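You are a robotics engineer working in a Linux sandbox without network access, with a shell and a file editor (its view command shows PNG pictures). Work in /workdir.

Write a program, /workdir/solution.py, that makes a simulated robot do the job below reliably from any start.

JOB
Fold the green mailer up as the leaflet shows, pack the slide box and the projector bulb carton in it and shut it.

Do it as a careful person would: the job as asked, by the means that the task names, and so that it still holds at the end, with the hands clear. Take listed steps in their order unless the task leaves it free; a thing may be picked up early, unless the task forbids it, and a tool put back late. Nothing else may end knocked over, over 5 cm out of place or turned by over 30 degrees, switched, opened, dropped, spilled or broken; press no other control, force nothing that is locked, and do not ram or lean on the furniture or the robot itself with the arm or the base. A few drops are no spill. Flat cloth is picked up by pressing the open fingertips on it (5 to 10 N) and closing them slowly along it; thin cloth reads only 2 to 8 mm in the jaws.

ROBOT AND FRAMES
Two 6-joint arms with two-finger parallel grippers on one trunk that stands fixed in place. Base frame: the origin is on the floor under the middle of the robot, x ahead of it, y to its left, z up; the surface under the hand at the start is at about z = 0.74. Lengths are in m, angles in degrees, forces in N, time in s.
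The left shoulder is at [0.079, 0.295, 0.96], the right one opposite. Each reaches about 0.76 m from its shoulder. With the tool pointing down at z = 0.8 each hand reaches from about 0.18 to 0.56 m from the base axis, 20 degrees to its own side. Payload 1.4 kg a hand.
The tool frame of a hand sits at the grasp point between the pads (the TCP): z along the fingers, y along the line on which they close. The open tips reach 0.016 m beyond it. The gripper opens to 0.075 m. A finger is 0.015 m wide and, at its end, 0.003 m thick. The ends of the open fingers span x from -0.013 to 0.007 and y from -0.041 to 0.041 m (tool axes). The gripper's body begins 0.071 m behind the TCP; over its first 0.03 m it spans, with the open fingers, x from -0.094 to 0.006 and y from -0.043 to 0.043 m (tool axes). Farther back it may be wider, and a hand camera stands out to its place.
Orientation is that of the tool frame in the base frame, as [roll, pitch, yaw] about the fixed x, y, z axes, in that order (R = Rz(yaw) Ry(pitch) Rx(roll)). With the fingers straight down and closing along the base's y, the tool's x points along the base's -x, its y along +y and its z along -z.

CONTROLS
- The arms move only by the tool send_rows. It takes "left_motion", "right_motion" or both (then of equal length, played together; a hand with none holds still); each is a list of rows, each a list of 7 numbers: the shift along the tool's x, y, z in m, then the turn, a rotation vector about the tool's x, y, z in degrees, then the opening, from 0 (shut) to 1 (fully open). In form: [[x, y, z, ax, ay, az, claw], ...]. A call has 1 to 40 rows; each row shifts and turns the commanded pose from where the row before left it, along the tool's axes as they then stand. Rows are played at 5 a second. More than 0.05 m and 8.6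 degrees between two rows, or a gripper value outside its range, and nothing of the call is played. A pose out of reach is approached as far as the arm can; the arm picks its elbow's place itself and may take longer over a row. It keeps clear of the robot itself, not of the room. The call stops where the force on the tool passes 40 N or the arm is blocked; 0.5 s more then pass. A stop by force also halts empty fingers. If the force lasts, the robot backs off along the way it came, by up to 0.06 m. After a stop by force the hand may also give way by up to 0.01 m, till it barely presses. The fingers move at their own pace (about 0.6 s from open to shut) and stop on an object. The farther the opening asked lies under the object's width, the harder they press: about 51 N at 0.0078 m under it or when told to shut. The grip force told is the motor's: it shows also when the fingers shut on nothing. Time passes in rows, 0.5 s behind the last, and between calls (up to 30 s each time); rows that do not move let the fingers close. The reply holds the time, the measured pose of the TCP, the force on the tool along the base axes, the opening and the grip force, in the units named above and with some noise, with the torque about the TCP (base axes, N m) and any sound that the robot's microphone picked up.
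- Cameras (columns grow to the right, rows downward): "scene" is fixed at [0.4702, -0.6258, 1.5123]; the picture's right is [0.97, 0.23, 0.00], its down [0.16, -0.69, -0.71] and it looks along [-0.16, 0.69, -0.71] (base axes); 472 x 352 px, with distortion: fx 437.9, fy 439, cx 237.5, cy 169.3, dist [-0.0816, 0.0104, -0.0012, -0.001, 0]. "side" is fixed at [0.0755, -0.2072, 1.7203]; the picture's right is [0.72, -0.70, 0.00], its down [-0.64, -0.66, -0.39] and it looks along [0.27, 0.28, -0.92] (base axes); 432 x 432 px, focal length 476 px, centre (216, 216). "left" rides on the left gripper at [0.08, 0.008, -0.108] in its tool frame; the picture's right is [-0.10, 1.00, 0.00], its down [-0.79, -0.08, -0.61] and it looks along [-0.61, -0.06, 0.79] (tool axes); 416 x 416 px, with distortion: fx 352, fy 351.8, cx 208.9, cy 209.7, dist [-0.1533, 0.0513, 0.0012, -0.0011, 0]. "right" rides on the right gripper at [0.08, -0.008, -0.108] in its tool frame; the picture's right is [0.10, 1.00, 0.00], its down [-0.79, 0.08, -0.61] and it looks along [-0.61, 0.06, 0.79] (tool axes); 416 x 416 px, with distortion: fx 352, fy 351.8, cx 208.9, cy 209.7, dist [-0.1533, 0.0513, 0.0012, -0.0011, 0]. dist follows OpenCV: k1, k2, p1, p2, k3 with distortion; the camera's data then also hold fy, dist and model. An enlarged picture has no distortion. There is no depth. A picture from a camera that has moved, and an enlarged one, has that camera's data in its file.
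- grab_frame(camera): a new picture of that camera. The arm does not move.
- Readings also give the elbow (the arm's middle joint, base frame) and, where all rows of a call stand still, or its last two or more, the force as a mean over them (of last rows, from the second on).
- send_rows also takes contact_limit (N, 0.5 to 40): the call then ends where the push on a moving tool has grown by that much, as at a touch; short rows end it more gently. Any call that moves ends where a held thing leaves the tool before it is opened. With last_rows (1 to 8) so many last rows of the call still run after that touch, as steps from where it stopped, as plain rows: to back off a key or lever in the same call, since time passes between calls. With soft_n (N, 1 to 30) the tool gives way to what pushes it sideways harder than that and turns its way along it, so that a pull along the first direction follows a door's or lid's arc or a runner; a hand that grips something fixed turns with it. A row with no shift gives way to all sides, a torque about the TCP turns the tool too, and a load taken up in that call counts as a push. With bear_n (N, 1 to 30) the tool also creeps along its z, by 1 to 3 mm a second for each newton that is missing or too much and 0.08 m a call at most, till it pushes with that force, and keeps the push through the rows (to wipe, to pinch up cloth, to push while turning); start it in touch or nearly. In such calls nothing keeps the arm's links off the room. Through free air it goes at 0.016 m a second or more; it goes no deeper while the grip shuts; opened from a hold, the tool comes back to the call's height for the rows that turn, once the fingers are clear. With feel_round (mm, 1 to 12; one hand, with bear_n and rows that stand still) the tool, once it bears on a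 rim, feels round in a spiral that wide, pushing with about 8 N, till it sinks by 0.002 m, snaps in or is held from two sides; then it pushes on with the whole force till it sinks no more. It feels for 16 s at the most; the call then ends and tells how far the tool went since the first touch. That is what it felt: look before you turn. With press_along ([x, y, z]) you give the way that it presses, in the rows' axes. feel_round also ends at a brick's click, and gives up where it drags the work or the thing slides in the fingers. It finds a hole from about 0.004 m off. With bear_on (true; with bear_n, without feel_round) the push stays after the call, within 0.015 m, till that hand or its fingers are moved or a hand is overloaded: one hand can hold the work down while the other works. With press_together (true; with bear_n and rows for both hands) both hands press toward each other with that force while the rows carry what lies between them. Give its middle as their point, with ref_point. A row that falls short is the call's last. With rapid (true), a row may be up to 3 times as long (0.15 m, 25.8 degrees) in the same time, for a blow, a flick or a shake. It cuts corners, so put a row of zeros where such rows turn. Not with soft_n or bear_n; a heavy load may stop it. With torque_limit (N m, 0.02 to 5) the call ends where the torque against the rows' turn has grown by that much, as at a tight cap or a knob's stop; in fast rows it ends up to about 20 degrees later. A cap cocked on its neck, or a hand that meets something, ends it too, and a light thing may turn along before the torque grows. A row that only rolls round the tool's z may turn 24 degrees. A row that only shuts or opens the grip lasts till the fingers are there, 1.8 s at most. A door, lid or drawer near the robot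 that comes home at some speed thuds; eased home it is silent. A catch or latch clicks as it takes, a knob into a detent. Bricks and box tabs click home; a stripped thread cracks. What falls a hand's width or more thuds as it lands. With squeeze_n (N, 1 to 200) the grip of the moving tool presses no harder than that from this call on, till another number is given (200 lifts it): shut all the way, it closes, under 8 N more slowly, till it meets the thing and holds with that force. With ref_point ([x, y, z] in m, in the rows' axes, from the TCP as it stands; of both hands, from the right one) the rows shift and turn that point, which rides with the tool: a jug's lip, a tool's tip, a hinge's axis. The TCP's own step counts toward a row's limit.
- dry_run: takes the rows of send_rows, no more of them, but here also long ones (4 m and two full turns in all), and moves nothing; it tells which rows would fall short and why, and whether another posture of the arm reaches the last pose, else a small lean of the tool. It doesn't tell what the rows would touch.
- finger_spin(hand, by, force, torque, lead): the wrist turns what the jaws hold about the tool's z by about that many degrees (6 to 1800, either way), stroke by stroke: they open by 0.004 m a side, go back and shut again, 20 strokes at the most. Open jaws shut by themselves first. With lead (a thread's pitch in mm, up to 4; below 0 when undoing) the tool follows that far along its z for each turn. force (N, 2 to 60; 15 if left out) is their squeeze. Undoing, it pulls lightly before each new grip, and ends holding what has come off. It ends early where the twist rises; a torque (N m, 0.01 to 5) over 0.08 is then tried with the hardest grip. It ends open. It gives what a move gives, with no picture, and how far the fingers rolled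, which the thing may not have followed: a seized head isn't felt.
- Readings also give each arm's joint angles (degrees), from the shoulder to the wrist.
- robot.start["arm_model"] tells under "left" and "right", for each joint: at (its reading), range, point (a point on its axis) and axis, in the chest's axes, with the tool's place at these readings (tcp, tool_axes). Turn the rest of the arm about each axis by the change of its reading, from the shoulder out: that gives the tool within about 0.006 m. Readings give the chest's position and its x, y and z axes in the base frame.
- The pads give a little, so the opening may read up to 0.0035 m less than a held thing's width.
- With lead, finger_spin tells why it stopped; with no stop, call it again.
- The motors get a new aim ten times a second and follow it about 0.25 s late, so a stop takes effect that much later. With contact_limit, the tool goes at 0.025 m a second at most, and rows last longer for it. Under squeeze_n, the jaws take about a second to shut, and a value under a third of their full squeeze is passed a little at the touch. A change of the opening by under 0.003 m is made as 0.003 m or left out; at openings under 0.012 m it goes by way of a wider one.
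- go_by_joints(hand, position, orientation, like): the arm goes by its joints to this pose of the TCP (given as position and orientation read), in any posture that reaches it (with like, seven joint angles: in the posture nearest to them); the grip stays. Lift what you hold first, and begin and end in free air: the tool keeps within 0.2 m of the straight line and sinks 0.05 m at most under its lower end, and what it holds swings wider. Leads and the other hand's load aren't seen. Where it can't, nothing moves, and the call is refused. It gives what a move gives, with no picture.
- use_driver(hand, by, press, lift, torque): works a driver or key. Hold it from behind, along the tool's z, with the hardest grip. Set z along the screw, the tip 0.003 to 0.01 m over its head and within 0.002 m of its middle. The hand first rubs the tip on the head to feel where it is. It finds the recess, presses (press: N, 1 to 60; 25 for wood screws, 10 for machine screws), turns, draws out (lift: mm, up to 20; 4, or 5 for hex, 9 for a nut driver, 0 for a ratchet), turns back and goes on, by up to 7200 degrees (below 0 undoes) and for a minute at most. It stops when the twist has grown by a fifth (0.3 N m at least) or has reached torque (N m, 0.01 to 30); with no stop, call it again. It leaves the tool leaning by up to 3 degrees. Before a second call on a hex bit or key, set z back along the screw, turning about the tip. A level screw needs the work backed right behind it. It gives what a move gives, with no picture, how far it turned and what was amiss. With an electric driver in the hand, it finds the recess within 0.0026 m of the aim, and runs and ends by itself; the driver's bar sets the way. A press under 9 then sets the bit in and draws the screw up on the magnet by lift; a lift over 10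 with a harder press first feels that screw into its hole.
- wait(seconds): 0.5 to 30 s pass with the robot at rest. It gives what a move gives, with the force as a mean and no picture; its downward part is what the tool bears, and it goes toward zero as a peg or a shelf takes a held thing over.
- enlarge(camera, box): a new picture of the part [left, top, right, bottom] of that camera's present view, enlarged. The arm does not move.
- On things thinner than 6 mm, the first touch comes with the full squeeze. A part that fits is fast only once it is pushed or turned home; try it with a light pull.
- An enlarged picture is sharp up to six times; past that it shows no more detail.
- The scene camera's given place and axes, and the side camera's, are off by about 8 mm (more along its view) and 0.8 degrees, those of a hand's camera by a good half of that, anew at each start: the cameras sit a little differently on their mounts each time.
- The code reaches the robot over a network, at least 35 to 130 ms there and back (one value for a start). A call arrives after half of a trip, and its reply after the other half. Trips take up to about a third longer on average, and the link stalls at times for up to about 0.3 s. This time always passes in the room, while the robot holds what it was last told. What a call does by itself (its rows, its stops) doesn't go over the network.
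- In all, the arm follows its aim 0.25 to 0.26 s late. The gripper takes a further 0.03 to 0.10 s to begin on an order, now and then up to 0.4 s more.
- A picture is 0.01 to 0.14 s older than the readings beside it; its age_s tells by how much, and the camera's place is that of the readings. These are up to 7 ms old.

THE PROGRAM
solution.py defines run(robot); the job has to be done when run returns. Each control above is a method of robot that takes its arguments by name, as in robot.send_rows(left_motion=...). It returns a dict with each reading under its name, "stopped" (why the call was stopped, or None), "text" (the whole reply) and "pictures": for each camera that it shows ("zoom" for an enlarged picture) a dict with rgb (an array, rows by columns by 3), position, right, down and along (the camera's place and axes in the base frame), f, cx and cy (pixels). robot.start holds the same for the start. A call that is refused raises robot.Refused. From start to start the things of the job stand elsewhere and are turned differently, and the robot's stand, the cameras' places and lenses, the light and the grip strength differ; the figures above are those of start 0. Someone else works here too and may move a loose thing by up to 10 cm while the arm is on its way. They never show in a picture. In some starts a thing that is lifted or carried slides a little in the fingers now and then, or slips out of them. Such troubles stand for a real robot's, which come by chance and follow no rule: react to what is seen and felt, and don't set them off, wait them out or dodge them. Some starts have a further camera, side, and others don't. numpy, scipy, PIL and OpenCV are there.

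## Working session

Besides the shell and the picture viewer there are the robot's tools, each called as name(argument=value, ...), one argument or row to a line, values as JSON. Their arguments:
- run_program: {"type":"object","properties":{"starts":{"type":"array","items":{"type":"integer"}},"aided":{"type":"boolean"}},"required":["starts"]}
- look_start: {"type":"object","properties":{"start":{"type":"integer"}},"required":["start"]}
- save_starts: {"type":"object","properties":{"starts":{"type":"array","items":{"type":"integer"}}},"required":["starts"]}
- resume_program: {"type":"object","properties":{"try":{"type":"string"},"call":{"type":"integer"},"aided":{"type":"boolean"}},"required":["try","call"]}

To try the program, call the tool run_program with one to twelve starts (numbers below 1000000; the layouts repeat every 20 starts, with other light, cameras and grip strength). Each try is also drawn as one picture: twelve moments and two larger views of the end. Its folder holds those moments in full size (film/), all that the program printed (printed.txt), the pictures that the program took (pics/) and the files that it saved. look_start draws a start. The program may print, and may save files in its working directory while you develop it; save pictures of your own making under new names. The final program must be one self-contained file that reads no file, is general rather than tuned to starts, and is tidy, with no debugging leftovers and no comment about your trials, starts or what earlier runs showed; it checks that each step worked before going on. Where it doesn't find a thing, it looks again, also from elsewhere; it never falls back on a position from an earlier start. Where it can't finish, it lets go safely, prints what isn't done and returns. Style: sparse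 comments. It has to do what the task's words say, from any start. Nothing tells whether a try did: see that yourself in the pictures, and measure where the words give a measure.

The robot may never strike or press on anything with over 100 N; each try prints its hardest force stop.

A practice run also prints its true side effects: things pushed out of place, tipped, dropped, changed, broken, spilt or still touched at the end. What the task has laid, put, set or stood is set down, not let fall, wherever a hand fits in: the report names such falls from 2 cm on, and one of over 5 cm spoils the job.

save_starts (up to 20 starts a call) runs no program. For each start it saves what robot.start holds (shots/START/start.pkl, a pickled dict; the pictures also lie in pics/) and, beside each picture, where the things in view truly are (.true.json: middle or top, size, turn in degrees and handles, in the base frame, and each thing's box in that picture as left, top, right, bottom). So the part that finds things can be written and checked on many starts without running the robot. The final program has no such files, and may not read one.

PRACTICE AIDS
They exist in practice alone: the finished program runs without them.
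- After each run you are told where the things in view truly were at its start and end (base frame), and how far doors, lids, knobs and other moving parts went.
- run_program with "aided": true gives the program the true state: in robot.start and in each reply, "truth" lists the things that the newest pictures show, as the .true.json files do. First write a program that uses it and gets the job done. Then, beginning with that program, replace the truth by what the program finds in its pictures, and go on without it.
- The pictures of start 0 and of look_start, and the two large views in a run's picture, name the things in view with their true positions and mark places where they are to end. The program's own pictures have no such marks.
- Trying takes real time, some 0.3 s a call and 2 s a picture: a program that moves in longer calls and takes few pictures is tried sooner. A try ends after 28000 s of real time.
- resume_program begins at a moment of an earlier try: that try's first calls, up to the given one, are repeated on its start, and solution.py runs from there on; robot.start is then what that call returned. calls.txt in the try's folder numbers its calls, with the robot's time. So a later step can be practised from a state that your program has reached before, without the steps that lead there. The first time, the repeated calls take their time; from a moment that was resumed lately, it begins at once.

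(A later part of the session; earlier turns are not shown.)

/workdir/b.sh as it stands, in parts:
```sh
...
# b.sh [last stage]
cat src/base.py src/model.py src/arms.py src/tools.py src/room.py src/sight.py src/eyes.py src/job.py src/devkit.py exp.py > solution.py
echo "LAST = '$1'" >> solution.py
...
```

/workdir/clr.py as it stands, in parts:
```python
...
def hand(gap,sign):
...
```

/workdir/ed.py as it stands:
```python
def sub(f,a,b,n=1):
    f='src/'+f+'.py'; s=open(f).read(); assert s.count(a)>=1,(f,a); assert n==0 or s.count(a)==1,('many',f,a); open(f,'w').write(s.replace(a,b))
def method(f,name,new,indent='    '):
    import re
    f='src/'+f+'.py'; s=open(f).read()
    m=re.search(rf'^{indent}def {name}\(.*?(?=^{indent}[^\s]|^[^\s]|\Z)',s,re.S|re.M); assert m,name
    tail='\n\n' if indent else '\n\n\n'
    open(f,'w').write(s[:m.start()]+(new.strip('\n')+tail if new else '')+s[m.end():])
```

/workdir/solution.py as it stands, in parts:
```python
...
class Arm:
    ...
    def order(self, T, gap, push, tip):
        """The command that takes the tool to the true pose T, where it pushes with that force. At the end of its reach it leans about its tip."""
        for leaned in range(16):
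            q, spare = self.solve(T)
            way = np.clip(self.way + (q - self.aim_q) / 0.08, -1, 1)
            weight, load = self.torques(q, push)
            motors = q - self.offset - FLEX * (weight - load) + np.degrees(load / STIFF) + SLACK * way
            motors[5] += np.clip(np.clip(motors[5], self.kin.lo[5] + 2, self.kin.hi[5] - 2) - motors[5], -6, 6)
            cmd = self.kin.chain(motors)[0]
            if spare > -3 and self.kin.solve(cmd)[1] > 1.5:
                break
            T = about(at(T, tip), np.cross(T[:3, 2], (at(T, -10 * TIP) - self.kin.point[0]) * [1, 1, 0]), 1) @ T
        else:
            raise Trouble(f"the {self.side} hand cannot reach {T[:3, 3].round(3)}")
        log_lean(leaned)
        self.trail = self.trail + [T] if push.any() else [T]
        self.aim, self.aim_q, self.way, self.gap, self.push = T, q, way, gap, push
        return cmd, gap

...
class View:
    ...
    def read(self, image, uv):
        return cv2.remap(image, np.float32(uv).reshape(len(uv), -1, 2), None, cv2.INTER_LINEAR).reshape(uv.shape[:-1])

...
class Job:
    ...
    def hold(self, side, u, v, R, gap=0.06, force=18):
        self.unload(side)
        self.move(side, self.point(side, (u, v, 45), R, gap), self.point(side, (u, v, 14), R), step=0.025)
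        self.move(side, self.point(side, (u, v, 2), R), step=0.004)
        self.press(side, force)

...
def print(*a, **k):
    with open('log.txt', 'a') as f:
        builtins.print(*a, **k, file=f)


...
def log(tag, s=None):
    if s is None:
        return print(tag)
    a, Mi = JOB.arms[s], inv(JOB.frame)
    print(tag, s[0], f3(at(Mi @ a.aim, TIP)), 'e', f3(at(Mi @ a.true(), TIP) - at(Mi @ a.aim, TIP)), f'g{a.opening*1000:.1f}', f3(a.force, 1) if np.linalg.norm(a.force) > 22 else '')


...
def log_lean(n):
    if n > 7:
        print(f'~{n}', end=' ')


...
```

View /workdir/runs/140_start68/film.png

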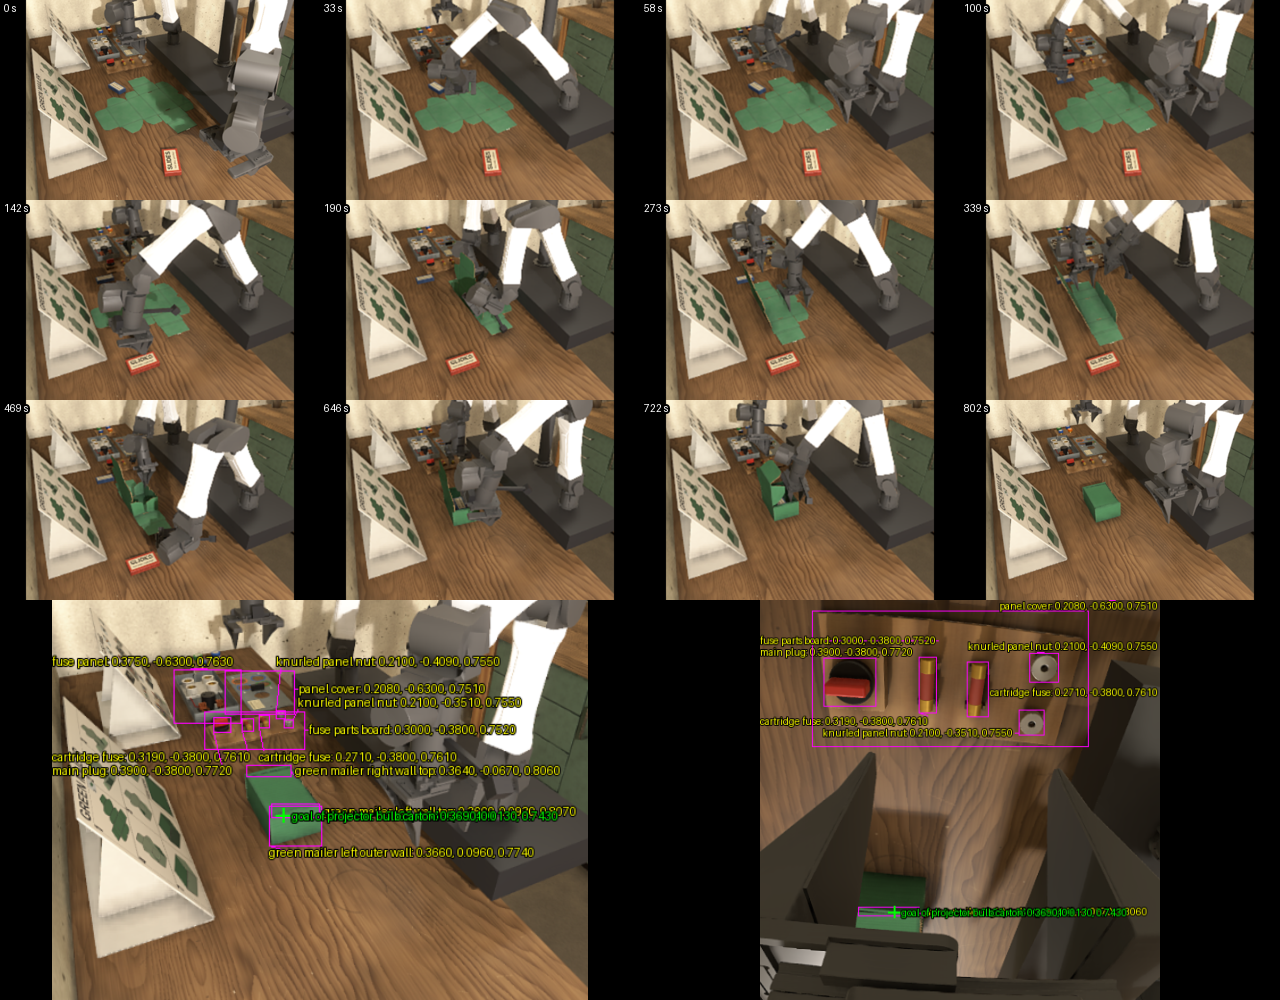

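```bash
cd /workdir && python3 - <<'E'
from ed import *
sub('arms','for leaned in range(16):','for _ in range(16):')
sub('arms','        log_lean(leaned)\n','')
E
cat > fin.py <<'E'
"""Builds the final solution.py from src/."""
import ast, re, subprocess
HEAD = '''"""Folds the green mailer, packs the slide box and the bulb carton in it and shuts it.

A model of the card blank is fitted to the pictures after each step, and a step is repeated till it is seen to hold.
Poses are 4x4 matrices in metres; bare coordinates are millimetres in the mailer's frame, given for the left hand.
"""
'''
text = HEAD + "".join(open(f"src/{n}.py").read() for n in "base model arms tools room sight eyes job".split())
text = "".join(l for l in text.splitlines(True) if not re.match(r"\s*log(_\w+)?\(", l))
text = re.sub(r"\n{4,}", "\n\n\n", text).rstrip() + "\n"
tree = ast.parse(text)
open("solution.py", "w").write(text)
names = re.findall(r"[A-Za-z_]\w*", text)
defined = [n.name for n in ast.walk(tree) if isinstance(n, (ast.FunctionDef, ast.ClassDef))]
defined += [t.id for n in ast.walk(tree) for t in ast.walk(n) if isinstance(t, ast.Name) and isinstance(t.ctx, ast.Store)]
print("used once:", sorted({d for d in defined if names.count(d) == 1}))
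for f in ast.walk(tree):
    if isinstance(f, ast.FunctionDef):
        loads = {n.id for n in ast.walk(f) if isinstance(n, ast.Name) and isinstance(n.ctx, ast.Load)}
        idle = {n.id for n in ast.walk(f) if isinstance(n, ast.Name) and isinstance(n.ctx, ast.Store)} | {a.arg for a in f.args.args}
        idle -= loads | {"_", "self"}
        if idle:
            print("idle in", f.name, idle)
print(len(text.splitlines()), "lines; longest", max(map(len, text.splitlines())), re.findall(r"\b(?:open|pickle|truth|log\w*)\(", text))
E
python3 fin.py; python3 -m pyflakes solution.py; python3 fake.py | tail -25; cp solution.py v/final_a.py
```

```text
used once: ['run']
idle in over_back {'attempt'}
idle in left_wing {'attempt'}
idle in right_wing {'attempt'}
idle in step {'attempt'}
idle in step {'attempt'}
1691 lines; longest 180 ['log(']
2322
0.27 raise_back 359 spare 7 lean 0 plate 27
0.27 front_wall 175 spare 6 lean 0 plate 18
0.27 lid_flaps 355 spare 2 lean 3 plate 67
0.27 close 106 spare 3 lean 3 plate 60
2154
0.305 raise_back 191 spare 7 lean 0 plate 61
0.305 front_wall 175 spare 6 lean 0 plate 18
0.305 lid_flaps 355 spare 2 lean 3 plate 67
0.305 close 106 spare 3 lean 3 plate 60
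[(0, 'survey'), (1, 'square'), (2, 'raise_back'), (3, 'back_wall'), (4, 'front_wall'), (5, 'ears'), (6, 'left_wall'), (7, 'right_wall'), (8, 'pack'), (9, 'lid_flaps'), (10, 'close')]
python3.13: No module named pyflakes
```

run_program(
  starts=[200,202,205,206,207,210,215,216,217,219],
)

```text
start 200: the program ran to its end; ended at 844 s after 569 calls; force stops 0; side effects: none; picture: runs/141_start200/film.png
truly, at the start (base frame, m): green mailer middle [0.27, 0.08, 0.741], turned -87.0 degrees; slide box middle [0.387, 0.28, 0.749], turned 113.0 degrees; green mailer inside top [0.274, 0.08, 0.743], turned -87.0 degrees; projector bulb carton middle [0.422, -0.182, 0.749], turned -169.0 degrees; cartridge fuse middle [0.271, -0.48, 0.761], turned -90.0 degrees; cartridge fuse middle [0.319, -0.48, 0.761], turned -90.0 degrees; main plug middle [0.39, -0.48, 0.772], turned -90.0 degrees; fuse parts board middle [0.3, -0.48, 0.752], turned -90.0 degrees; green mailer left outer wall middle [0.265, 0.196, 0.741], turned to -0.0 degrees (shut 90.0, open 0.0); green mailer left back ear middle [0.348, 0.186, 0.741], turned to 0.0 degrees (shut 90.0, open 0.0); green mailer left wall top middle [0.264, 0.231, 0.741], turned to -0.0 degrees (shut 90.0, open 0.0); green mailer left inner wall middle [0.262, 0.266, 0.741], turned to -0.0 degrees (shut 90.0, open 0.0); green mailer left front ear middle [0.183, 0.179, 0.741], turned to -0.0 degrees (shut 90.0, open 0.0); green mailer back wall middle [0.354, 0.083, 0.741], turned to -0.0 degrees (shut 90.0, open 0.0); green mailer front wall middle [0.187, 0.076, 0.741], turned to 0.0 degrees (shut 90.0, open 0.0); green mailer left lid wing middle [0.432, 0.183, 0.741], turned to 0.0 degrees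 (shut 90.0, open 0.0)
truly, at the end (base frame, m): green mailer middle [0.355, 0.037, 0.741], turned -90.0 degrees; slide box middle [0.357, 0.038, 0.752], turned 91.0 degrees; green mailer inside top [0.359, 0.037, 0.743], turned -90.0 degrees; projector bulb carton middle [0.357, 0.034, 0.771], turned -89.0 degrees; cartridge fuse middle [0.271, -0.48, 0.761], turned -90.0 degrees; cartridge fuse middle [0.319, -0.48, 0.761], turned -90.0 degrees; knurled panel nut middle [0.21, -0.451, 0.755], turned -90.0 degrees; main plug middle [0.39, -0.48, 0.772], turned -90.0 degrees; fuse parts board middle [0.3, -0.48, 0.752], turned -90.0 degrees; knurled panel nut middle [0.21, -0.509, 0.755], turned -90.0 degrees; worn impeller middle [0.22, 0.56, 0.753], turned -90.0 degrees; scrap tray middle [0.4, 0.515, 0.754], turned -90.0 degrees; green mailer left wall top middle [0.356, 0.117, 0.807], turned to 86.4 degrees (shut 90.0, open 0.0); green mailer left front ear middle [0.327, 0.117, 0.773], turned to 89.5 degrees (shut 90.0, open 0.0); green mailer left outer wall middle [0.356, 0.12, 0.774], turned to 89.6 degrees (shut 90.0, open 0.0); green mailer left inner wall middle [0.356, 0.113, 0.775], turned to 92.9 degrees (shut 90.0, open 0.0)
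truly, parts that move: green mailer left outer wall turns from 90 (shut) to 0 (open) degrees: -0 at the start, -0.6 to 90.5 on the way, 89.6 at the end; green mailer left back ear turns from 90 (shut) to 0 (open) degrees: 0 at the start, -15.4 to 166.6 on the way, 89.5 at the end; green mailer left wall top turns from 90 (shut) to 0 (open) degrees: -0 at the start, -0.1 to 91.2 on the way, 86.4 at the end; green mailer left inner wall turns from 90 (shut) to 0 (open) degrees: -0 at the start, -0 to 110.7 on the way, 92.9 at the end; green mailer left front ear turns from 90 (shut) to 0 (open) degrees: -0 at the start, -21.4 to 169.7 on the way, 89.5 at the end; green mailer back wall turns from 90 (shut) to 0 (open) degrees: -0 at the start, -0 to 100.8 on the way, 90.7 at the end; green mailer front wall turns from 90 (shut) to 0 (open) degrees: 0 at the start, 0 to 145.9 on the way, 89.2 at the end; green mailer left lid wing turns from 90 (shut) to 0 (open) degrees: 0 at the start, -0.4 to 172 on the way, 97.2 at the end
Done: find the blank.
Done: make room.
Done: lift the back wall.
Done: fold the back wall.
Done: fold the front wall.
Done: turn the ears in.
Done: roll the left wall.
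Done: roll the right wall.
Done: pack the slide box and the bulb carton.
Done: fold the tuck and the wings.
Done: shut the lid.

start 202: the program ran to its end; ended at 847 s after 570 calls; force stops 0; side effects: none; picture: runs/141_start202/film.png
truly, at the start (base frame, m): green mailer middle [0.349, 0.02, 0.741], turned -69.0 degrees; slide box middle [0.473, 0.265, 0.749], turned 4.0 degrees; green mailer inside top [0.352, 0.021, 0.743], turned -69.0 degrees; projector bulb carton middle [0.544, -0.142, 0.749], turned -158.0 degrees; green mailer left inner wall middle [0.283, 0.195, 0.741], turned to -0.0 degrees (shut 90.0, open 0.0); green mailer left wall top middle [0.295, 0.162, 0.741], turned to -0.0 degrees (shut 90.0, open 0.0); green mailer left back ear middle [0.39, 0.145, 0.741], turned to 0.0 degrees (shut 90.0, open 0.0); green mailer left outer wall middle [0.308, 0.128, 0.741], turned to -0.0 degrees (shut 90.0, open 0.0); green mailer left lid wing middle [0.47, 0.168, 0.741], turned to 0.0 degrees (shut 90.0, open 0.0); knurled panel nut middle [0.31, -0.459, 0.755], turned -90.0 degrees; knurled panel nut middle [0.31, -0.401, 0.755], turned -90.0 degrees; green mailer left front ear middle [0.235, 0.087, 0.741], turned to -0.0 degrees (shut 90.0, open 0.0); cartridge fuse middle [0.371, -0.43, 0.761], turned -90.0 degrees; green mailer back wall middle [0.427, 0.049, 0.741], turned to -0.0 degrees (shut 90.0, open 0.0); cartridge fuse middle [0.419, -0.43, 0.761], turned -90.0 degrees; green mailer lid middle [0.504, 0.078, 0.741], turned to -0.0 degrees (shut 90.0, open 0.0)
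truly, at the end (base frame, m): green mailer middle [0.388, 0.016, 0.741], turned -94.0 degrees; slide box middle [0.39, 0.01, 0.752], turned -95.0 degrees; green mailer inside top [0.392, 0.015, 0.743], turned -94.0 degrees; projector bulb carton middle [0.388, 0.013, 0.771], turned -95.0 degrees; knurled panel nut middle [0.31, -0.401, 0.755], turned -90.0 degrees; knurled panel nut middle [0.31, -0.459, 0.755], turned -90.0 degrees; cartridge fuse middle [0.371, -0.43, 0.761], turned -90.0 degrees; cartridge fuse middle [0.419, -0.43, 0.761], turned -90.0 degrees; fuse parts board middle [0.4, -0.43, 0.752], turned -90.0 degrees; main plug middle [0.49, -0.43, 0.772], turned -90.0 degrees; worn impeller middle [0.32, 0.61, 0.753], turned -90.0 degrees; panel cover middle [0.308, -0.68, 0.751], turned -90.0 degrees; scrap tray middle [0.5, 0.565, 0.754], turned -90.0 degrees; green mailer left wall top middle [0.393, 0.096, 0.807], turned to 80.5 degrees (shut 90.0, open 0.0); green mailer left front ear middle [0.364, 0.098, 0.773], turned to 89.5 degrees (shut 90.0, open 0.0); green mailer left outer wall middle [0.394, 0.099, 0.774], turned to 89.6 degrees (shut 90.0, open 0.0)
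truly, parts that move: green mailer left inner wall turns from 90 (shut) to 0 (open) degrees: -0 at the start, -0 to 110.1 on the way, 98.7 at the end; green mailer left wall top turns from 90 (shut) to 0 (open) degrees: -0 at the start, -0 to 90.9 on the way, 80.5 at the end; green mailer left back ear turns from 90 (shut) to 0 (open) degrees: 0 at the start, -15.1 to 171.9 on the way, 89.5 at the end; green mailer left outer wall turns from 90 (shut) to 0 (open) degrees: -0 at the start, -1.4 to 90.9 on the way, 89.6 at the end; green mailer left lid wing turns from 90 (shut) to 0 (open) degrees: 0 at the start, -6.4 to 172 on the way, 97.5 at the end; green mailer left front ear turns from 90 (shut) to 0 (open) degrees: -0 at the start, -8.3 to 172 on the way, 89.5 at the end; green mailer back wall turns from 90 (shut) to 0 (open) degrees: -0 at the start, -0 to 92.7 on the way, 91 at the end; green mailer lid turns from 90 (shut) to 0 (open) degrees: -0 at the start, -7.2 to 91.5 on the way, 91.5 at the end
Done: find the blank.
Done: make room.
Done: lift the back wall.
Done: fold the back wall.
Done: fold the front wall.
Done: turn the ears in.
Done: roll the left wall.
Drawing back, as the mailer is not where it should be.
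Done: roll the right wall.
Done: pack the slide box and the bulb carton.
Done: fold the tuck and the wings.
Done: shut the lid.

start 205: the program ran to its end; ended at 797 s after 541 calls; force stops 0; side effects: none; picture: runs/141_start205/film.png
truly, at the start (base frame, m): green mailer middle [0.377, 0.095, 0.741], turned -79.0 degrees; slide box middle [0.543, 0.328, 0.749], turned -109.0 degrees; green mailer inside top [0.381, 0.096, 0.743], turned -79.0 degrees; projector bulb carton middle [0.558, -0.146, 0.749], turned 4.0 degrees; cartridge fuse middle [0.371, -0.43, 0.761], turned -90.0 degrees; cartridge fuse middle [0.419, -0.43, 0.761], turned -90.0 degrees; knurled panel nut middle [0.31, -0.459, 0.755], turned -90.0 degrees; knurled panel nut middle [0.31, -0.401, 0.755], turned -90.0 degrees; fuse parts board middle [0.4, -0.43, 0.752], turned -90.0 degrees; main plug middle [0.49, -0.43, 0.772], turned -90.0 degrees; worn impeller middle [0.32, 0.61, 0.753], turned -90.0 degrees; panel cover middle [0.308, -0.68, 0.751], turned -90.0 degrees; fuse panel middle [0.475, -0.68, 0.763], turned -90.0 degrees; green mailer left inner wall middle [0.342, 0.279, 0.741], turned to -0.0 degrees (shut 90.0, open 0.0); pump strainer middle [0.425, 0.8, 0.904], turned -90.0 degrees; scrap tray middle [0.5, 0.565, 0.754], turned -90.0 degrees
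truly, at the end (base frame, m): green mailer middle [0.346, -0.053, 0.743], turned -88.0 degrees; slide box middle [0.543, 0.328, 0.749], turned -109.0 degrees; green mailer inside top [0.35, -0.052, 0.744], turned -88.0 degrees; projector bulb carton middle [0.459, -0.266, 0.749], turned 1.0 degrees; knurled panel nut middle [0.31, -0.401, 0.755], turned -90.0 degrees; knurled panel nut middle [0.31, -0.459, 0.755], turned -90.0 degrees; cartridge fuse middle [0.371, -0.43, 0.761], turned -90.0 degrees; cartridge fuse middle [0.419, -0.43, 0.761], turned -90.0 degrees; fuse parts board middle [0.4, -0.43, 0.752], turned -90.0 degrees; main plug middle [0.49, -0.43, 0.772], turned -90.0 degrees; green mailer right inner wall middle [0.351, -0.238, 0.751], turned to -0.9 degrees (shut 90.0, open 0.0); worn impeller middle [0.32, 0.61, 0.753], turned -90.0 degrees; green mailer right lid wing middle [0.402, -0.145, 0.859], turned to -1.2 degrees (shut 90.0, open 0.0); green mailer right wall top middle [0.35, -0.204, 0.742], turned to 16.7 degrees (shut 90.0, open 0.0); green mailer right front ear middle [0.314, -0.148, 0.775], turned to 49.8 degrees (shut 90.0, open 0.0); green mailer right outer wall middle [0.349, -0.168, 0.743], turned to -3.1 degrees (shut 90.0, open 0.0)
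truly, parts that move: green mailer left inner wall turns from 90 (shut) to 0 (open) degrees: -0 at the start, -0 to 110.5 on the way, 85.5 at the end; green mailer left wall top turns from 90 (shut) to 0 (open) degrees: -0 at the start, -0.1 to 98.6 on the way, 93.8 at the end; green mailer left outer wall turns from 90 (shut) to 0 (open) degrees: -0 at the start, -0.1 to 90.6 on the way, 89.6 at the end; green mailer left front ear turns from 90 (shut) to 0 (open) degrees: -0 at the start, -19.4 to 172 on the way, 89.4 at the end; green mailer back wall turns from 90 (shut) to 0 (open) degrees: -0 at the start, -0 to 96.6 on the way, 89.3 at the end; green mailer right back ear turns from 90 (shut) to 0 (open) degrees: 0 at the start, -24.9 to 172 on the way, 53.2 at the end; green mailer right outer wall turns from 90 (shut) to 0 (open) degrees: -0 at the start, -34.3 to 5.3 on the way, -3.1 at the end; green mailer front wall turns from 90 (shut) to 0 (open) degrees: 0 at the start, 0 to 145.2 on the way, 90 at the end
Done: find the blank.
Done: make room.
Done: lift the back wall.
Done: fold the back wall.
Done: fold the front wall.
Done: turn the ears in.
Drawing back, as the mailer is not where it should be.
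Done: roll the left wall.
Drawing back, as the right flap has not come up.
Drawing back, as the right flap has not come up.
Drawing back, as the right flap has not come up.
Drawing back, as the right flap has not come up.
Stopped, as the right wall does not stay rolled. Not done: roll the right wall; pack the slide box and the bulb carton; fold the tuck and the wings; shut the lid.

start 206: the program ran to its end; ended at 824 s after 583 calls; force stops 0; side effects: none; picture: runs/141_start206/film.png
truly, at the start (base frame, m): green mailer middle [0.283, 0.184, 0.741], turned -124.0 degrees; slide box middle [0.484, 0.311, 0.749], turned 95.0 degrees; green mailer inside top [0.287, 0.181, 0.743], turned -124.0 degrees; projector bulb carton middle [0.302, -0.078, 0.749], turned -52.0 degrees; green mailer right back ear middle [0.295, 0.053, 0.741], turned to 0.0 degrees (shut 90.0, open 0.0); green mailer left front ear middle [0.272, 0.315, 0.741], turned to -0.0 degrees (shut 90.0, open 0.0); green mailer left outer wall middle [0.348, 0.28, 0.741], turned to -0.0 degrees (shut 90.0, open 0.0); green mailer left wall top middle [0.368, 0.31, 0.741], turned to -0.0 degrees (shut 90.0, open 0.0); green mailer right wall top middle [0.199, 0.058, 0.741], turned to -0.0 degrees (shut 90.0, open 0.0); green mailer right outer wall middle [0.219, 0.087, 0.741], turned to -0.0 degrees (shut 90.0, open 0.0); green mailer right inner wall middle [0.179, 0.029, 0.741], turned to -0.0 degrees (shut 90.0, open 0.0); green mailer right lid wing middle [0.368, 0.012, 0.741], turned to 0.0 degrees (shut 90.0, open 0.0); green mailer left inner wall middle [0.387, 0.339, 0.741], turned to -0.0 degrees (shut 90.0, open 0.0); green mailer front wall middle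 [0.214, 0.23, 0.741], turned to 0.0 degrees (shut 90.0, open 0.0); green mailer left back ear middle [0.409, 0.223, 0.741], turned to 0.0 degrees (shut 90.0, open 0.0); green mailer back wall middle [0.353, 0.137, 0.741], turned to -0.0 degrees (shut 90.0, open 0.0)
truly, at the end (base frame, m): green mailer middle [0.379, 0.006, 0.741], turned -89.0 degrees; slide box middle [0.377, 0.008, 0.752], turned 91.0 degrees; green mailer inside top [0.383, 0.007, 0.743], turned -89.0 degrees; projector bulb carton middle [0.379, 0.003, 0.771], turned 92.0 degrees; cartridge fuse middle [0.271, -0.38, 0.761], turned -90.0 degrees; cartridge fuse middle [0.319, -0.38, 0.761], turned -90.0 degrees; main plug middle [0.39, -0.38, 0.772], turned -90.0 degrees; knurled panel nut middle [0.21, -0.409, 0.755], turned -90.0 degrees; fuse parts board middle [0.3, -0.38, 0.752], turned -90.0 degrees; knurled panel nut middle [0.21, -0.351, 0.755], turned -90.0 degrees; scrap tray middle [0.4, 0.615, 0.754], turned -90.0 degrees; panel cover middle [0.208, -0.63, 0.751], turned -90.0 degrees; fuse panel middle [0.375, -0.63, 0.763], turned -90.0 degrees; worn impeller middle [0.22, 0.66, 0.753], turned -90.0 degrees; green mailer left wall top middle [0.379, 0.087, 0.807], turned to 80.5 degrees (shut 90.0, open 0.0); steel wing nut middle [0.294, 0.796, 0.917], turned -90.0 degrees
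truly, parts that move: green mailer right back ear turns from 90 (shut) to 0 (open) degrees: 0 at the start, -14.8 to 172 on the way, 89.5 at the end; green mailer left front ear turns from 90 (shut) to 0 (open) degrees: -0 at the start, -13.6 to 172 on the way, 89.5 at the end; green mailer left outer wall turns from 90 (shut) to 0 (open) degrees: -0 at the start, -0.6 to 90.7 on the way, 89.6 at the end; green mailer left wall top turns from 90 (shut) to 0 (open) degrees: -0 at the start, -0.2 to 91.8 on the way, 80.5 at the end; green mailer right wall top turns from 90 (shut) to 0 (open) degrees: -0 at the start, -1 to 99 on the way, 82.9 at the end; green mailer right outer wall turns from 90 (shut) to 0 (open) degrees: -0 at the start, -1.9 to 90.5 on the way, 89.6 at the end; green mailer right inner wall turns from 90 (shut) to 0 (open) degrees: -0 at the start, -0 to 110.1 on the way, 96.4 at the end; green mailer right lid wing turns from 90 (shut) to 0 (open) degrees: 0 at the start, -0.3 to 170.1 on the way, 95.3 at the end
Done: find the blank.
Done: make room.
Done: lift the back wall.
Done: fold the back wall.
Done: fold the front wall.
Done: turn the ears in.
Done: roll the left wall.
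Done: roll the right wall.
Done: pack the slide box and the bulb carton.
Done: fold the tuck and the wings.
Done: shut the lid.

start 207: the program ran to its end; ended at 841 s after 582 calls; force stops 0; side effects: none; picture: runs/141_start207/film.png
truly, at the start (base frame, m): green mailer middle [0.281, 0.054, 0.741], turned -128.0 degrees; slide box middle [0.606, 0.295, 0.749], turned -17.0 degrees; green mailer inside top [0.284, 0.051, 0.743], turned -128.0 degrees; projector bulb carton middle [0.473, -0.245, 0.749], turned -37.0 degrees; worn impeller middle [0.27, 0.56, 0.753], turned -90.0 degrees; green mailer right lid wing middle [0.352, -0.125, 0.741], turned to 0.0 degrees (shut 90.0, open 0.0); green mailer right back ear middle [0.282, -0.078, 0.741], turned to 0.0 degrees (shut 90.0, open 0.0); pump strainer middle [0.375, 0.75, 0.904], turned -90.0 degrees; pump housing middle [0.384, 0.742, 0.869], turned -90.0 degrees; green mailer back wall middle [0.347, 0.001, 0.741], turned to -0.0 degrees (shut 90.0, open 0.0); green mailer lid middle [0.412, -0.05, 0.741], turned to -0.0 degrees (shut 90.0, open 0.0); pump gasket middle [0.375, 0.75, 0.841], turned -90.0 degrees; green mailer right outer wall middle [0.209, -0.037, 0.741], turned to -0.0 degrees (shut 90.0, open 0.0); green mailer right wall top middle [0.187, -0.065, 0.741], turned to -0.0 degrees (shut 90.0, open 0.0); scrap tray middle [0.45, 0.515, 0.754], turned -90.0 degrees; green mailer tuck flap middle [0.473, -0.099, 0.741], turned to -0.0 degrees (shut 90.0, open 0.0)
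truly, at the end (base frame, m): green mailer middle [0.358, 0.01, 0.741], turned -89.0 degrees; slide box middle [0.363, 0.009, 0.752], turned -90.0 degrees; green mailer inside top [0.362, 0.011, 0.743], turned -89.0 degrees; projector bulb carton middle [0.364, 0.008, 0.771], turned 88.0 degrees; knurled panel nut middle [0.26, -0.451, 0.755], turned -90.0 degrees; cartridge fuse middle [0.321, -0.48, 0.761], turned -90.0 degrees; cartridge fuse middle [0.369, -0.48, 0.761], turned -90.0 degrees; knurled panel nut middle [0.26, -0.509, 0.755], turned -90.0 degrees; fuse parts board middle [0.35, -0.48, 0.752], turned -90.0 degrees; main plug middle [0.44, -0.48, 0.772], turned -90.0 degrees; worn impeller middle [0.27, 0.56, 0.753], turned -90.0 degrees; scrap tray middle [0.45, 0.515, 0.754], turned -90.0 degrees; green mailer left wall top middle [0.357, 0.091, 0.807], turned to 80.6 degrees (shut 90.0, open 0.0); panel cover middle [0.258, -0.73, 0.751], turned -90.0 degrees; green mailer left front ear middle [0.328, 0.09, 0.773], turned to 89.5 degrees (shut 90.0, open 0.0); green mailer left outer wall middle [0.357, 0.094, 0.774], turned to 89.6 degrees (shut 90.0, open 0.0)
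truly, parts that move: green mailer right lid wing turns from 90 (shut) to 0 (open) degrees: 0 at the start, -0.8 to 172 on the way, 96.7 at the end; green mailer right back ear turns from 90 (shut) to 0 (open) degrees: 0 at the start, -13.9 to 172 on the way, 89.5 at the end; green mailer back wall turns from 90 (shut) to 0 (open) degrees: -0 at the start, -0 to 99.5 on the way, 91.2 at the end; green mailer lid turns from 90 (shut) to 0 (open) degrees: -0 at the start, -6.7 to 91.5 on the way, 91.5 at the end; green mailer right outer wall turns from 90 (shut) to 0 (open) degrees: -0 at the start, -1 to 90.5 on the way, 89.6 at the end; green mailer right wall top turns from 90 (shut) to 0 (open) degrees: -0 at the start, -0.7 to 99 on the way, 93 at the end; green mailer tuck flap turns from 90 (shut) to 0 (open) degrees: -0 at the start, -0.9 to 115.4 on the way, 88.1 at the end; green mailer left front ear turns from 90 (shut) to 0 (open) degrees: -0 at the start, -14.8 to 172 on the way, 89.5 at the end
Done: find the blank.
Done: make room.
Done: lift the back wall.
Done: fold the back wall.
Done: fold the front wall.
Done: turn the ears in.
Done: roll the left wall.
Done: roll the right wall.
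Done: pack the slide box and the bulb carton.
Done: fold the tuck and the wings.
Done: shut the lid.

start 210: the program ran to its end; ended at 816 s after 542 calls; force stops 0; side effects: none; picture: runs/141_start210/film.png
truly, at the start (base frame, m): green mailer middle [0.383, -0.015, 0.741], turned -104.0 degrees; slide box middle [0.535, 0.141, 0.749], turned -19.0 degrees; green mailer inside top [0.387, -0.016, 0.743], turned -104.0 degrees; projector bulb carton middle [0.511, -0.297, 0.749], turned 53.0 degrees; knurled panel nut middle [0.36, -0.559, 0.755], turned -90.0 degrees; knurled panel nut middle [0.36, -0.501, 0.755], turned -90.0 degrees; cartridge fuse middle [0.421, -0.53, 0.761], turned -90.0 degrees; cartridge fuse middle [0.469, -0.53, 0.761], turned -90.0 degrees; fuse parts board middle [0.45, -0.53, 0.752], turned -90.0 degrees; worn impeller middle [0.37, 0.51, 0.753], turned -90.0 degrees; steel wing nut middle [0.444, 0.646, 0.917], turned -90.0 degrees; main plug middle [0.54, -0.53, 0.772], turned -90.0 degrees; panel cover middle [0.358, -0.78, 0.751], turned -90.0 degrees; pump strainer middle [0.475, 0.7, 0.904], turned -90.0 degrees; pump housing middle [0.484, 0.692, 0.869], turned -90.0 degrees; pump gasket middle [0.475, 0.7, 0.841], turned -90.0 degrees
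truly, at the end (base frame, m): green mailer middle [0.364, 0.014, 0.741], turned -92.0 degrees; slide box middle [0.369, 0.013, 0.752], turned -95.0 degrees; green mailer inside top [0.368, 0.014, 0.743], turned -92.0 degrees; projector bulb carton middle [0.364, 0.01, 0.771], turned 85.0 degrees; knurled panel nut middle [0.36, -0.501, 0.755], turned -90.0 degrees; worn impeller middle [0.37, 0.51, 0.753], turned -90.0 degrees; knurled panel nut middle [0.36, -0.559, 0.755], turned -90.0 degrees; cartridge fuse middle [0.421, -0.53, 0.761], turned -90.0 degrees; steel wing nut middle [0.444, 0.646, 0.917], turned -90.0 degrees; cartridge fuse middle [0.469, -0.53, 0.761], turned -90.0 degrees; fuse parts board middle [0.45, -0.53, 0.752], turned -90.0 degrees; pump strainer middle [0.475, 0.7, 0.904], turned -90.0 degrees; main plug middle [0.54, -0.53, 0.772], turned -90.0 degrees; scrap tray middle [0.55, 0.465, 0.754], turned -90.0 degrees; pump housing middle [0.484, 0.692, 0.869], turned -90.0 degrees; pump gasket middle [0.475, 0.7, 0.841], turned -90.0 degrees
truly, parts that move: green mailer right inner wall turns from 90 (shut) to 0 (open) degrees: -0 at the start, -0 to 110.2 on the way, 90.3 at the end; green mailer right wall top turns from 90 (shut) to 0 (open) degrees: -0 at the start, -1 to 99 on the way, 89.1 at the end; green mailer back wall turns from 90 (shut) to 0 (open) degrees: -0 at the start, -0 to 92.7 on the way, 91.2 at the end; green mailer front wall turns from 90 (shut) to 0 (open) degrees: 0 at the start, 0 to 145.3 on the way, 89.2 at the end; green mailer right back ear turns from 90 (shut) to 0 (open) degrees: 0 at the start, -14.7 to 172 on the way, 89.5 at the end; green mailer right outer wall turns from 90 (shut) to 0 (open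) degrees: -0 at the start, -1.8 to 90.5 on the way, 89.6 at the end; green mailer left back ear turns from 90 (shut) to 0 (open) degrees: 0 at the start, -15.4 to 172 on the way, 89.5 at the end; green mailer left outer wall turns from 90 (shut) to 0 (open) degrees: -0 at the start, -1.8 to 90.6 on the way, 89.6 at the end
Done: find the blank.
Done: make room.
Done: lift the back wall.
Done: fold the back wall.
Done: fold the front wall.
Done: turn the ears in.
Done: roll the left wall.
Done: roll the right wall.
Done: pack the slide box and the bulb carton.
Done: fold the tuck and the wings.
Done: shut the lid.

start 215: the program ran to its end; ended at 786 s after 541 calls; force stops 0; side effects: none; picture: runs/141_start215/film.png
truly, at the start (base frame, m): green mailer middle [0.316, 0.019, 0.741], turned -95.0 degrees; slide box middle [0.566, 0.312, 0.749], turned 92.0 degrees; green mailer inside top [0.32, 0.019, 0.743], turned -95.0 degrees; projector bulb carton middle [0.577, -0.217, 0.749], turned 15.0 degrees; knurled panel nut middle [0.31, -0.459, 0.755], turned -90.0 degrees; knurled panel nut middle [0.31, -0.401, 0.755], turned -90.0 degrees; cartridge fuse middle [0.371, -0.43, 0.761], turned -90.0 degrees; cartridge fuse middle [0.419, -0.43, 0.761], turned -90.0 degrees; fuse parts board middle [0.4, -0.43, 0.752], turned -90.0 degrees; main plug middle [0.49, -0.43, 0.772], turned -90.0 degrees; worn impeller middle [0.32, 0.61, 0.753], turned -90.0 degrees; panel cover middle [0.308, -0.68, 0.751], turned -90.0 degrees; scrap tray middle [0.5, 0.565, 0.754], turned -90.0 degrees; green mailer right inner wall middle [0.3, -0.167, 0.741], turned to -0.0 degrees (shut 90.0, open 0.0); fuse panel middle [0.475, -0.68, 0.763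], turned -90.0 degrees; pump strainer middle [0.425, 0.8, 0.904], turned -90.0 degrees
truly, at the end (base frame, m): green mailer middle [0.4, 0.021, 0.741], turned -92.0 degrees; slide box middle [0.402, 0.021, 0.752], turned 89.0 degrees; green mailer inside top [0.404, 0.02, 0.743], turned -92.0 degrees; projector bulb carton middle [0.401, 0.021, 0.771], turned 89.0 degrees; knurled panel nut middle [0.31, -0.401, 0.755], turned -90.0 degrees; knurled panel nut middle [0.31, -0.459, 0.755], turned -90.0 degrees; cartridge fuse middle [0.371, -0.43, 0.761], turned -90.0 degrees; cartridge fuse middle [0.419, -0.43, 0.761], turned -90.0 degrees; fuse parts board middle [0.4, -0.43, 0.752], turned -90.0 degrees; main plug middle [0.49, -0.43, 0.772], turned -90.0 degrees; worn impeller middle [0.32, 0.61, 0.753], turned -90.0 degrees; panel cover middle [0.308, -0.68, 0.751], turned -90.0 degrees; scrap tray middle [0.5, 0.565, 0.754], turned -90.0 degrees; green mailer left wall top middle [0.404, 0.101, 0.807], turned to 85.6 degrees (shut 90.0, open 0.0); green mailer left front ear middle [0.375, 0.102, 0.773], turned to 89.5 degrees (shut 90.0, open 0.0); green mailer left outer wall middle [0.404, 0.104, 0.774], turned to 89.6 degrees (shut 90.0, open 0.0)
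truly, parts that move: green mailer right inner wall turns from 90 (shut) to 0 (open) degrees: -0 at the start, -0 to 108.9 on the way, 89.9 at the end; green mailer left inner wall turns from 90 (shut) to 0 (open) degrees: -0 at the start, -0 to 110.4 on the way, 93.8 at the end; green mailer left wall top turns from 90 (shut) to 0 (open) degrees: -0 at the start, -0 to 90.5 on the way, 85.6 at the end; green mailer back wall turns from 90 (shut) to 0 (open) degrees: -0 at the start, -0 to 100.3 on the way, 90.6 at the end; green mailer right back ear turns from 90 (shut) to 0 (open) degrees: 0 at the start, -13.7 to 169.2 on the way, 89.5 at the end; green mailer left back ear turns from 90 (shut) to 0 (open) degrees: 0 at the start, -15 to 166.8 on the way, 89.5 at the end; green mailer lid turns from 90 (shut) to 0 (open) degrees: -0 at the start, -6.7 to 82.4 on the way, 75.9 at the end; green mailer right outer wall turns from 90 (shut) to 0 (open) degrees: -0 at the start, -1 to 90.5 on the way, 89.6 at the end
Done: find the blank.
Done: make room.
Done: lift the back wall.
Done: fold the back wall.
Done: fold the front wall.
Done: turn the ears in.
Done: roll the left wall.
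Done: roll the right wall.
Done: pack the slide box and the bulb carton.
Done: fold the tuck and the wings.
Drawing back, as the tuck has missed the box.
Done: shut the lid.

start 216: the program ran to its end; ended at 752 s after 499 calls; force stops 2, the hardest at 40 N; side effects: none; picture: runs/141_start216/film.png
truly, at the start (base frame, m): green mailer middle [0.414, -0.036, 0.741], turned -57.0 degrees; slide box middle [0.598, 0.247, 0.749], turned -161.0 degrees; green mailer inside top [0.417, -0.034, 0.743], turned -57.0 degrees; projector bulb carton middle [0.622, -0.124, 0.749], turned -128.0 degrees; worn impeller middle [0.37, 0.51, 0.753], turned -90.0 degrees; pump strainer middle [0.475, 0.7, 0.904], turned -90.0 degrees; pump housing middle [0.484, 0.692, 0.869], turned -90.0 degrees; pump gasket middle [0.475, 0.7, 0.841], turned -90.0 degrees; green mailer front wall middle [0.344, -0.082, 0.741], turned to 0.0 degrees (shut 90.0, open 0.0); green mailer right front ear middle [0.401, -0.168, 0.741], turned to -0.0 degrees (shut 90.0, open 0.0); pump motor middle [0.475, 0.7, 0.828], turned -90.0 degrees; green mailer left front ear middle [0.288, 0.004, 0.741], turned to -0.0 degrees (shut 90.0, open 0.0); green mailer right outer wall middle [0.477, -0.133, 0.741], turned to -0.0 degrees (shut 90.0, open 0.0); green mailer right wall top middle [0.497, -0.163, 0.741], turned to -0.0 degrees (shut 90.0, open 0.0); scrap tray middle [0.55, 0.465, 0.754], turned -90.0 degrees; green mailer left outer wall middle [0.35, 0.06, 0.741], turned to -0.0 degrees (shut 90.0, open 0.0)
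truly, at the end (base frame, m): green mailer middle [0.376, -0.023, 0.741], turned -81.0 degrees; slide box middle [0.458, 0.301, 0.749], turned -180.0 degrees; green mailer inside top [0.38, -0.023, 0.743], turned -81.0 degrees; projector bulb carton middle [0.469, -0.278, 0.749], turned 174.0 degrees; worn impeller middle [0.37, 0.51, 0.753], turned -90.0 degrees; cartridge fuse middle [0.469, -0.53, 0.761], turned -90.0 degrees; fuse parts board middle [0.45, -0.53, 0.752], turned -90.0 degrees; green mailer right inner wall middle [0.404, -0.208, 0.743], turned to 0.4 degrees (shut 90.0, open 0.0); green mailer left inner wall middle [0.349, 0.153, 0.776], turned to -2.2 degrees (shut 90.0, open 0.0); pump strainer middle [0.475, 0.7, 0.904], turned -90.0 degrees; main plug middle [0.54, -0.53, 0.772], turned -90.0 degrees; pump housing middle [0.484, 0.692, 0.869], turned -90.0 degrees; scrap tray middle [0.55, 0.465, 0.754], turned -90.0 degrees; green mailer right wall top middle [0.399, -0.174, 0.742], turned to 0.6 degrees (shut 90.0, open 0.0); pump gasket middle [0.475, 0.7, 0.841], turned -90.0 degrees; green mailer left wall top middle [0.353, 0.125, 0.757], turned to 24.3 degrees (shut 90.0, open 0.0)
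truly, parts that move: green mailer front wall turns from 90 (shut) to 0 (open) degrees: 0 at the start, -0.8 to 144.8 on the way, 76.5 at the end; green mailer right front ear turns from 90 (shut) to 0 (open) degrees: -0 at the start, -18.4 to 172 on the way, 96.3 at the end; green mailer left front ear turns from 90 (shut) to 0 (open) degrees: -0 at the start, -18.4 to 167.4 on the way, 87.9 at the end; green mailer right outer wall turns from 90 (shut) to 0 (open) degrees: -0 at the start, -0.5 to 5.7 on the way, 0.5 at the end; green mailer right wall top turns from 90 (shut) to 0 (open) degrees: -0 at the start, -1.1 to 0.7 on the way, 0.6 at the end; green mailer left outer wall turns from 90 (shut) to 0 (open) degrees: -0 at the start, -1 to 90.5 on the way, 11.6 at the end; green mailer left inner wall turns from 90 (shut) to 0 (open) degrees: -0 at the start, -6.6 to 28.1 on the way, -2.2 at the end; green mailer right inner wall turns from 90 (shut) to 0 (open) degrees: -0 at the start, -0 to 1.3 on the way, 0.4 at the end
Done: find the blank.
Done: make room.
Done: lift the back wall.
Done: fold the back wall.
Done: fold the front wall.
Done: turn the ears in.
Drawing back, as a move ended early (stopped in row 5 (left hand): the force on the tool passed its limit at 40 N (the readings are from after the stop); the commanded pose is now the measured one).
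Drawing back, as the left flap has not come up.
Drawing back, as the left flap has not come up.
Drawing back, as the left flap has not come up.
Stopped, as the left wall does not stay rolled. Not done: roll the left wall; roll the right wall; pack the slide box and the bulb carton; fold the tuck and the wings; shut the lid.

start 217: the program ran to its end; ended at 523 s after 339 calls; force stops 0; side effects: none; picture: runs/141_start217/film.png
truly, at the start (base frame, m): green mailer middle [0.283, 0.124, 0.741], turned -66.0 degrees; slide box middle [0.388, 0.392, 0.749], turned -74.0 degrees; green mailer inside top [0.286, 0.125, 0.743], turned -66.0 degrees; projector bulb carton middle [0.385, -0.162, 0.749], turned 47.0 degrees; green mailer right front ear middle [0.25, -0.004, 0.741], turned to -0.0 degrees (shut 90.0, open 0.0); green mailer left lid wing middle [0.395, 0.279, 0.741], turned to 0.0 degrees (shut 90.0, open 0.0); green mailer right wall top middle [0.345, -0.015, 0.741], turned to -0.0 degrees (shut 90.0, open 0.0); green mailer right inner wall middle [0.36, -0.047, 0.741], turned to -0.0 degrees (shut 90.0, open 0.0); green mailer right outer wall middle [0.331, 0.018, 0.741], turned to -0.0 degrees (shut 90.0, open 0.0); green mailer left back ear middle [0.316, 0.251, 0.741], turned to 0.0 degrees (shut 90.0, open 0.0); green mailer left wall top middle [0.22, 0.262, 0.741], turned to -0.0 degrees (shut 90.0, open 0.0); green mailer front wall middle [0.207, 0.089, 0.741], turned to 0.0 degrees (shut 90.0, open 0.0); green mailer left inner wall middle [0.206, 0.294, 0.741], turned to -0.0 degrees (shut 90.0, open 0.0); green mailer left outer wall middle [0.235, 0.229, 0.741], turned to -0.0 degrees (shut 90.0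, open 0.0); green mailer lid middle [0.434, 0.192, 0.741], turned to -0.0 degrees (shut 90.0, open 0.0); green mailer right back ear middle [0.4, 0.064, 0.741], turned to 0.0 degrees (shut 90.0, open 0.0)
truly, at the end (base frame, m): green mailer middle [0.417, 0.001, 0.741], turned -93.0 degrees; slide box middle [0.483, 0.298, 0.749], turned -1.0 degrees; green mailer inside top [0.421, 0.001, 0.743], turned -93.0 degrees; projector bulb carton middle [0.464, -0.275, 0.749], turned -1.0 degrees; cartridge fuse middle [0.271, -0.38, 0.761], turned -90.0 degrees; cartridge fuse middle [0.319, -0.38, 0.761], turned -90.0 degrees; main plug middle [0.39, -0.38, 0.772], turned -90.0 degrees; knurled panel nut middle [0.21, -0.409, 0.755], turned -90.0 degrees; fuse parts board middle [0.3, -0.38, 0.752], turned -90.0 degrees; knurled panel nut middle [0.21, -0.351, 0.755], turned -90.0 degrees; scrap tray middle [0.4, 0.615, 0.754], turned -90.0 degrees; panel cover middle [0.208, -0.63, 0.751], turned -90.0 degrees; fuse panel middle [0.375, -0.63, 0.763], turned -90.0 degrees; green mailer right inner wall middle [0.406, -0.185, 0.742], turned to 0.8 degrees (shut 90.0, open 0.0); green mailer left inner wall middle [0.427, 0.188, 0.743], turned to 0.0 degrees (shut 90.0, open 0.0); green mailer right wall top middle [0.408, -0.15, 0.742], turned to -0.4 degrees (shut 90.0, open 0.0)
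truly, parts that move: green mailer right front ear turns from 90 (shut) to 0 (open) degrees: -0 at the start, -27.3 to 1 on the way, -11.9 at the end; green mailer left lid wing turns from 90 (shut) to 0 (open) degrees: 0 at the start, -4.8 to 1.1 on the way, 0.9 at the end; green mailer right wall top turns from 90 (shut) to 0 (open) degrees: -0 at the start, -1.1 to 2.1 on the way, -0.4 at the end; green mailer right inner wall turns from 90 (shut) to 0 (open) degrees: -0 at the start, -0.1 to 3.5 on the way, 0.8 at the end; green mailer right outer wall turns from 90 (shut) to 0 (open) degrees: -0 at the start, -7.8 to 1.4 on the way, 0.1 at the end; green mailer left back ear turns from 90 (shut) to 0 (open) degrees: 0 at the start, -28.1 to 22 on the way, -5.2 at the end; green mailer left wall top turns from 90 (shut) to 0 (open) degrees: -0 at the start, -0 to 0.6 on the way, 0.5 at the end; green mailer front wall turns from 90 (shut) to 0 (open) degrees: 0 at the start, 0 to 148 on the way, 79.4 at the end
Done: find the blank.
Done: make room.
Done: lift the back wall.
Done: fold the back wall.
Done: fold the front wall.
Stopped, as the crease 'right back ear' does not stay folded. Not done: turn the ears in; roll the left wall; roll the right wall; pack the slide box and the bulb carton; fold the tuck and the wings; shut the lid.

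start 219: the program ran to its end; ended at 863 s after 573 calls; force stops 0; side effects: none; picture: runs/141_start219/film.png
truly, at the start (base frame, m): green mailer middle [0.247, -0.025, 0.741], turned -65.0 degrees; slide box middle [0.377, 0.215, 0.749], turned -173.0 degrees; green mailer inside top [0.251, -0.023, 0.743], turned -65.0 degrees; projector bulb carton middle [0.482, -0.277, 0.749], turned -90.0 degrees; cartridge fuse middle [0.271, -0.53, 0.761], turned -90.0 degrees; worn impeller middle [0.22, 0.51, 0.753], turned -90.0 degrees; knurled panel nut middle [0.21, -0.501, 0.755], turned -90.0 degrees; cartridge fuse middle [0.319, -0.53, 0.761], turned -90.0 degrees; knurled panel nut middle [0.21, -0.559, 0.755], turned -90.0 degrees; scrap tray middle [0.4, 0.465, 0.754], turned -90.0 degrees; fuse parts board middle [0.3, -0.53, 0.752], turned -90.0 degrees; main plug middle [0.39, -0.53, 0.772], turned -90.0 degrees; green mailer left inner wall middle [0.169, 0.144, 0.741], turned to -0.0 degrees (shut 90.0, open 0.0); green mailer right inner wall middle [0.326, -0.195, 0.741], turned to -0.0 degrees (shut 90.0, open 0.0); panel cover middle [0.208, -0.78, 0.751], turned -90.0 degrees; green mailer left lid wing middle [0.358, 0.132, 0.741], turned to 0.0 degrees (shut 90.0, open 0.0)
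truly, at the end (base frame, m): green mailer middle [0.358, 0.011, 0.741], turned -87.0 degrees; slide box middle [0.363, 0.013, 0.752], turned 93.0 degrees; green mailer inside top [0.362, 0.011, 0.743], turned -87.0 degrees; projector bulb carton middle [0.362, 0.011, 0.771], turned 93.0 degrees; cartridge fuse middle [0.271, -0.53, 0.761], turned -90.0 degrees; cartridge fuse middle [0.319, -0.53, 0.761], turned -90.0 degrees; knurled panel nut middle [0.21, -0.501, 0.755], turned -90.0 degrees; main plug middle [0.39, -0.53, 0.772], turned -90.0 degrees; fuse parts board middle [0.3, -0.53, 0.752], turned -90.0 degrees; worn impeller middle [0.22, 0.51, 0.753], turned -90.0 degrees; scrap tray middle [0.4, 0.465, 0.754], turned -90.0 degrees; knurled panel nut middle [0.21, -0.559, 0.755], turned -90.0 degrees; green mailer left wall top middle [0.355, 0.091, 0.807], turned to 80.2 degrees (shut 90.0, open 0.0); green mailer left outer wall middle [0.355, 0.094, 0.774], turned to 89.7 degrees (shut 90.0, open 0.0); green mailer left inner wall middle [0.355, 0.087, 0.776], turned to 99.1 degrees (shut 90.0, open 0.0); green mailer left back ear middle [0.383, 0.092, 0.772], turned to 89.5 degrees (shut 90.0, open 0.0)
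truly, parts that move: green mailer left inner wall turns from 90 (shut) to 0 (open) degrees: -0 at the start, -0 to 109.9 on the way, 99.1 at the end; green mailer right inner wall turns from 90 (shut) to 0 (open) degrees: -0 at the start, -0 to 108.9 on the way, 90.8 at the end; green mailer left lid wing turns from 90 (shut) to 0 (open) degrees: 0 at the start, -6.4 to 172 on the way, 97.5 at the end; green mailer right wall top turns from 90 (shut) to 0 (open) degrees: -0 at the start, -1.1 to 99.1 on the way, 88.5 at the end; green mailer right front ear turns from 90 (shut) to 0 (open) degrees: -0 at the start, -19.5 to 172 on the way, 89.4 at the end; green mailer back wall turns from 90 (shut) to 0 (open) degrees: -0 at the start, -0 to 101.3 on the way, 91.2 at the end; green mailer lid turns from 90 (shut) to 0 (open) degrees: -0 at the start, -7 to 91.5 on the way, 91.5 at the end; green mailer right back ear turns from 90 (shut) to 0 (open) degrees: 0 at the start, -14.5 to 172 on the way, 89.5 at the end
Done: find the blank.
Done: make room.
Done: lift the back wall.
Done: fold the back wall.
Done: fold the front wall.
Done: turn the ears in.
Done: roll the left wall.
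Done: roll the right wall.
Done: pack the slide box and the bulb carton.
Done: fold the tuck and the wings.
Done: shut the lid.
```

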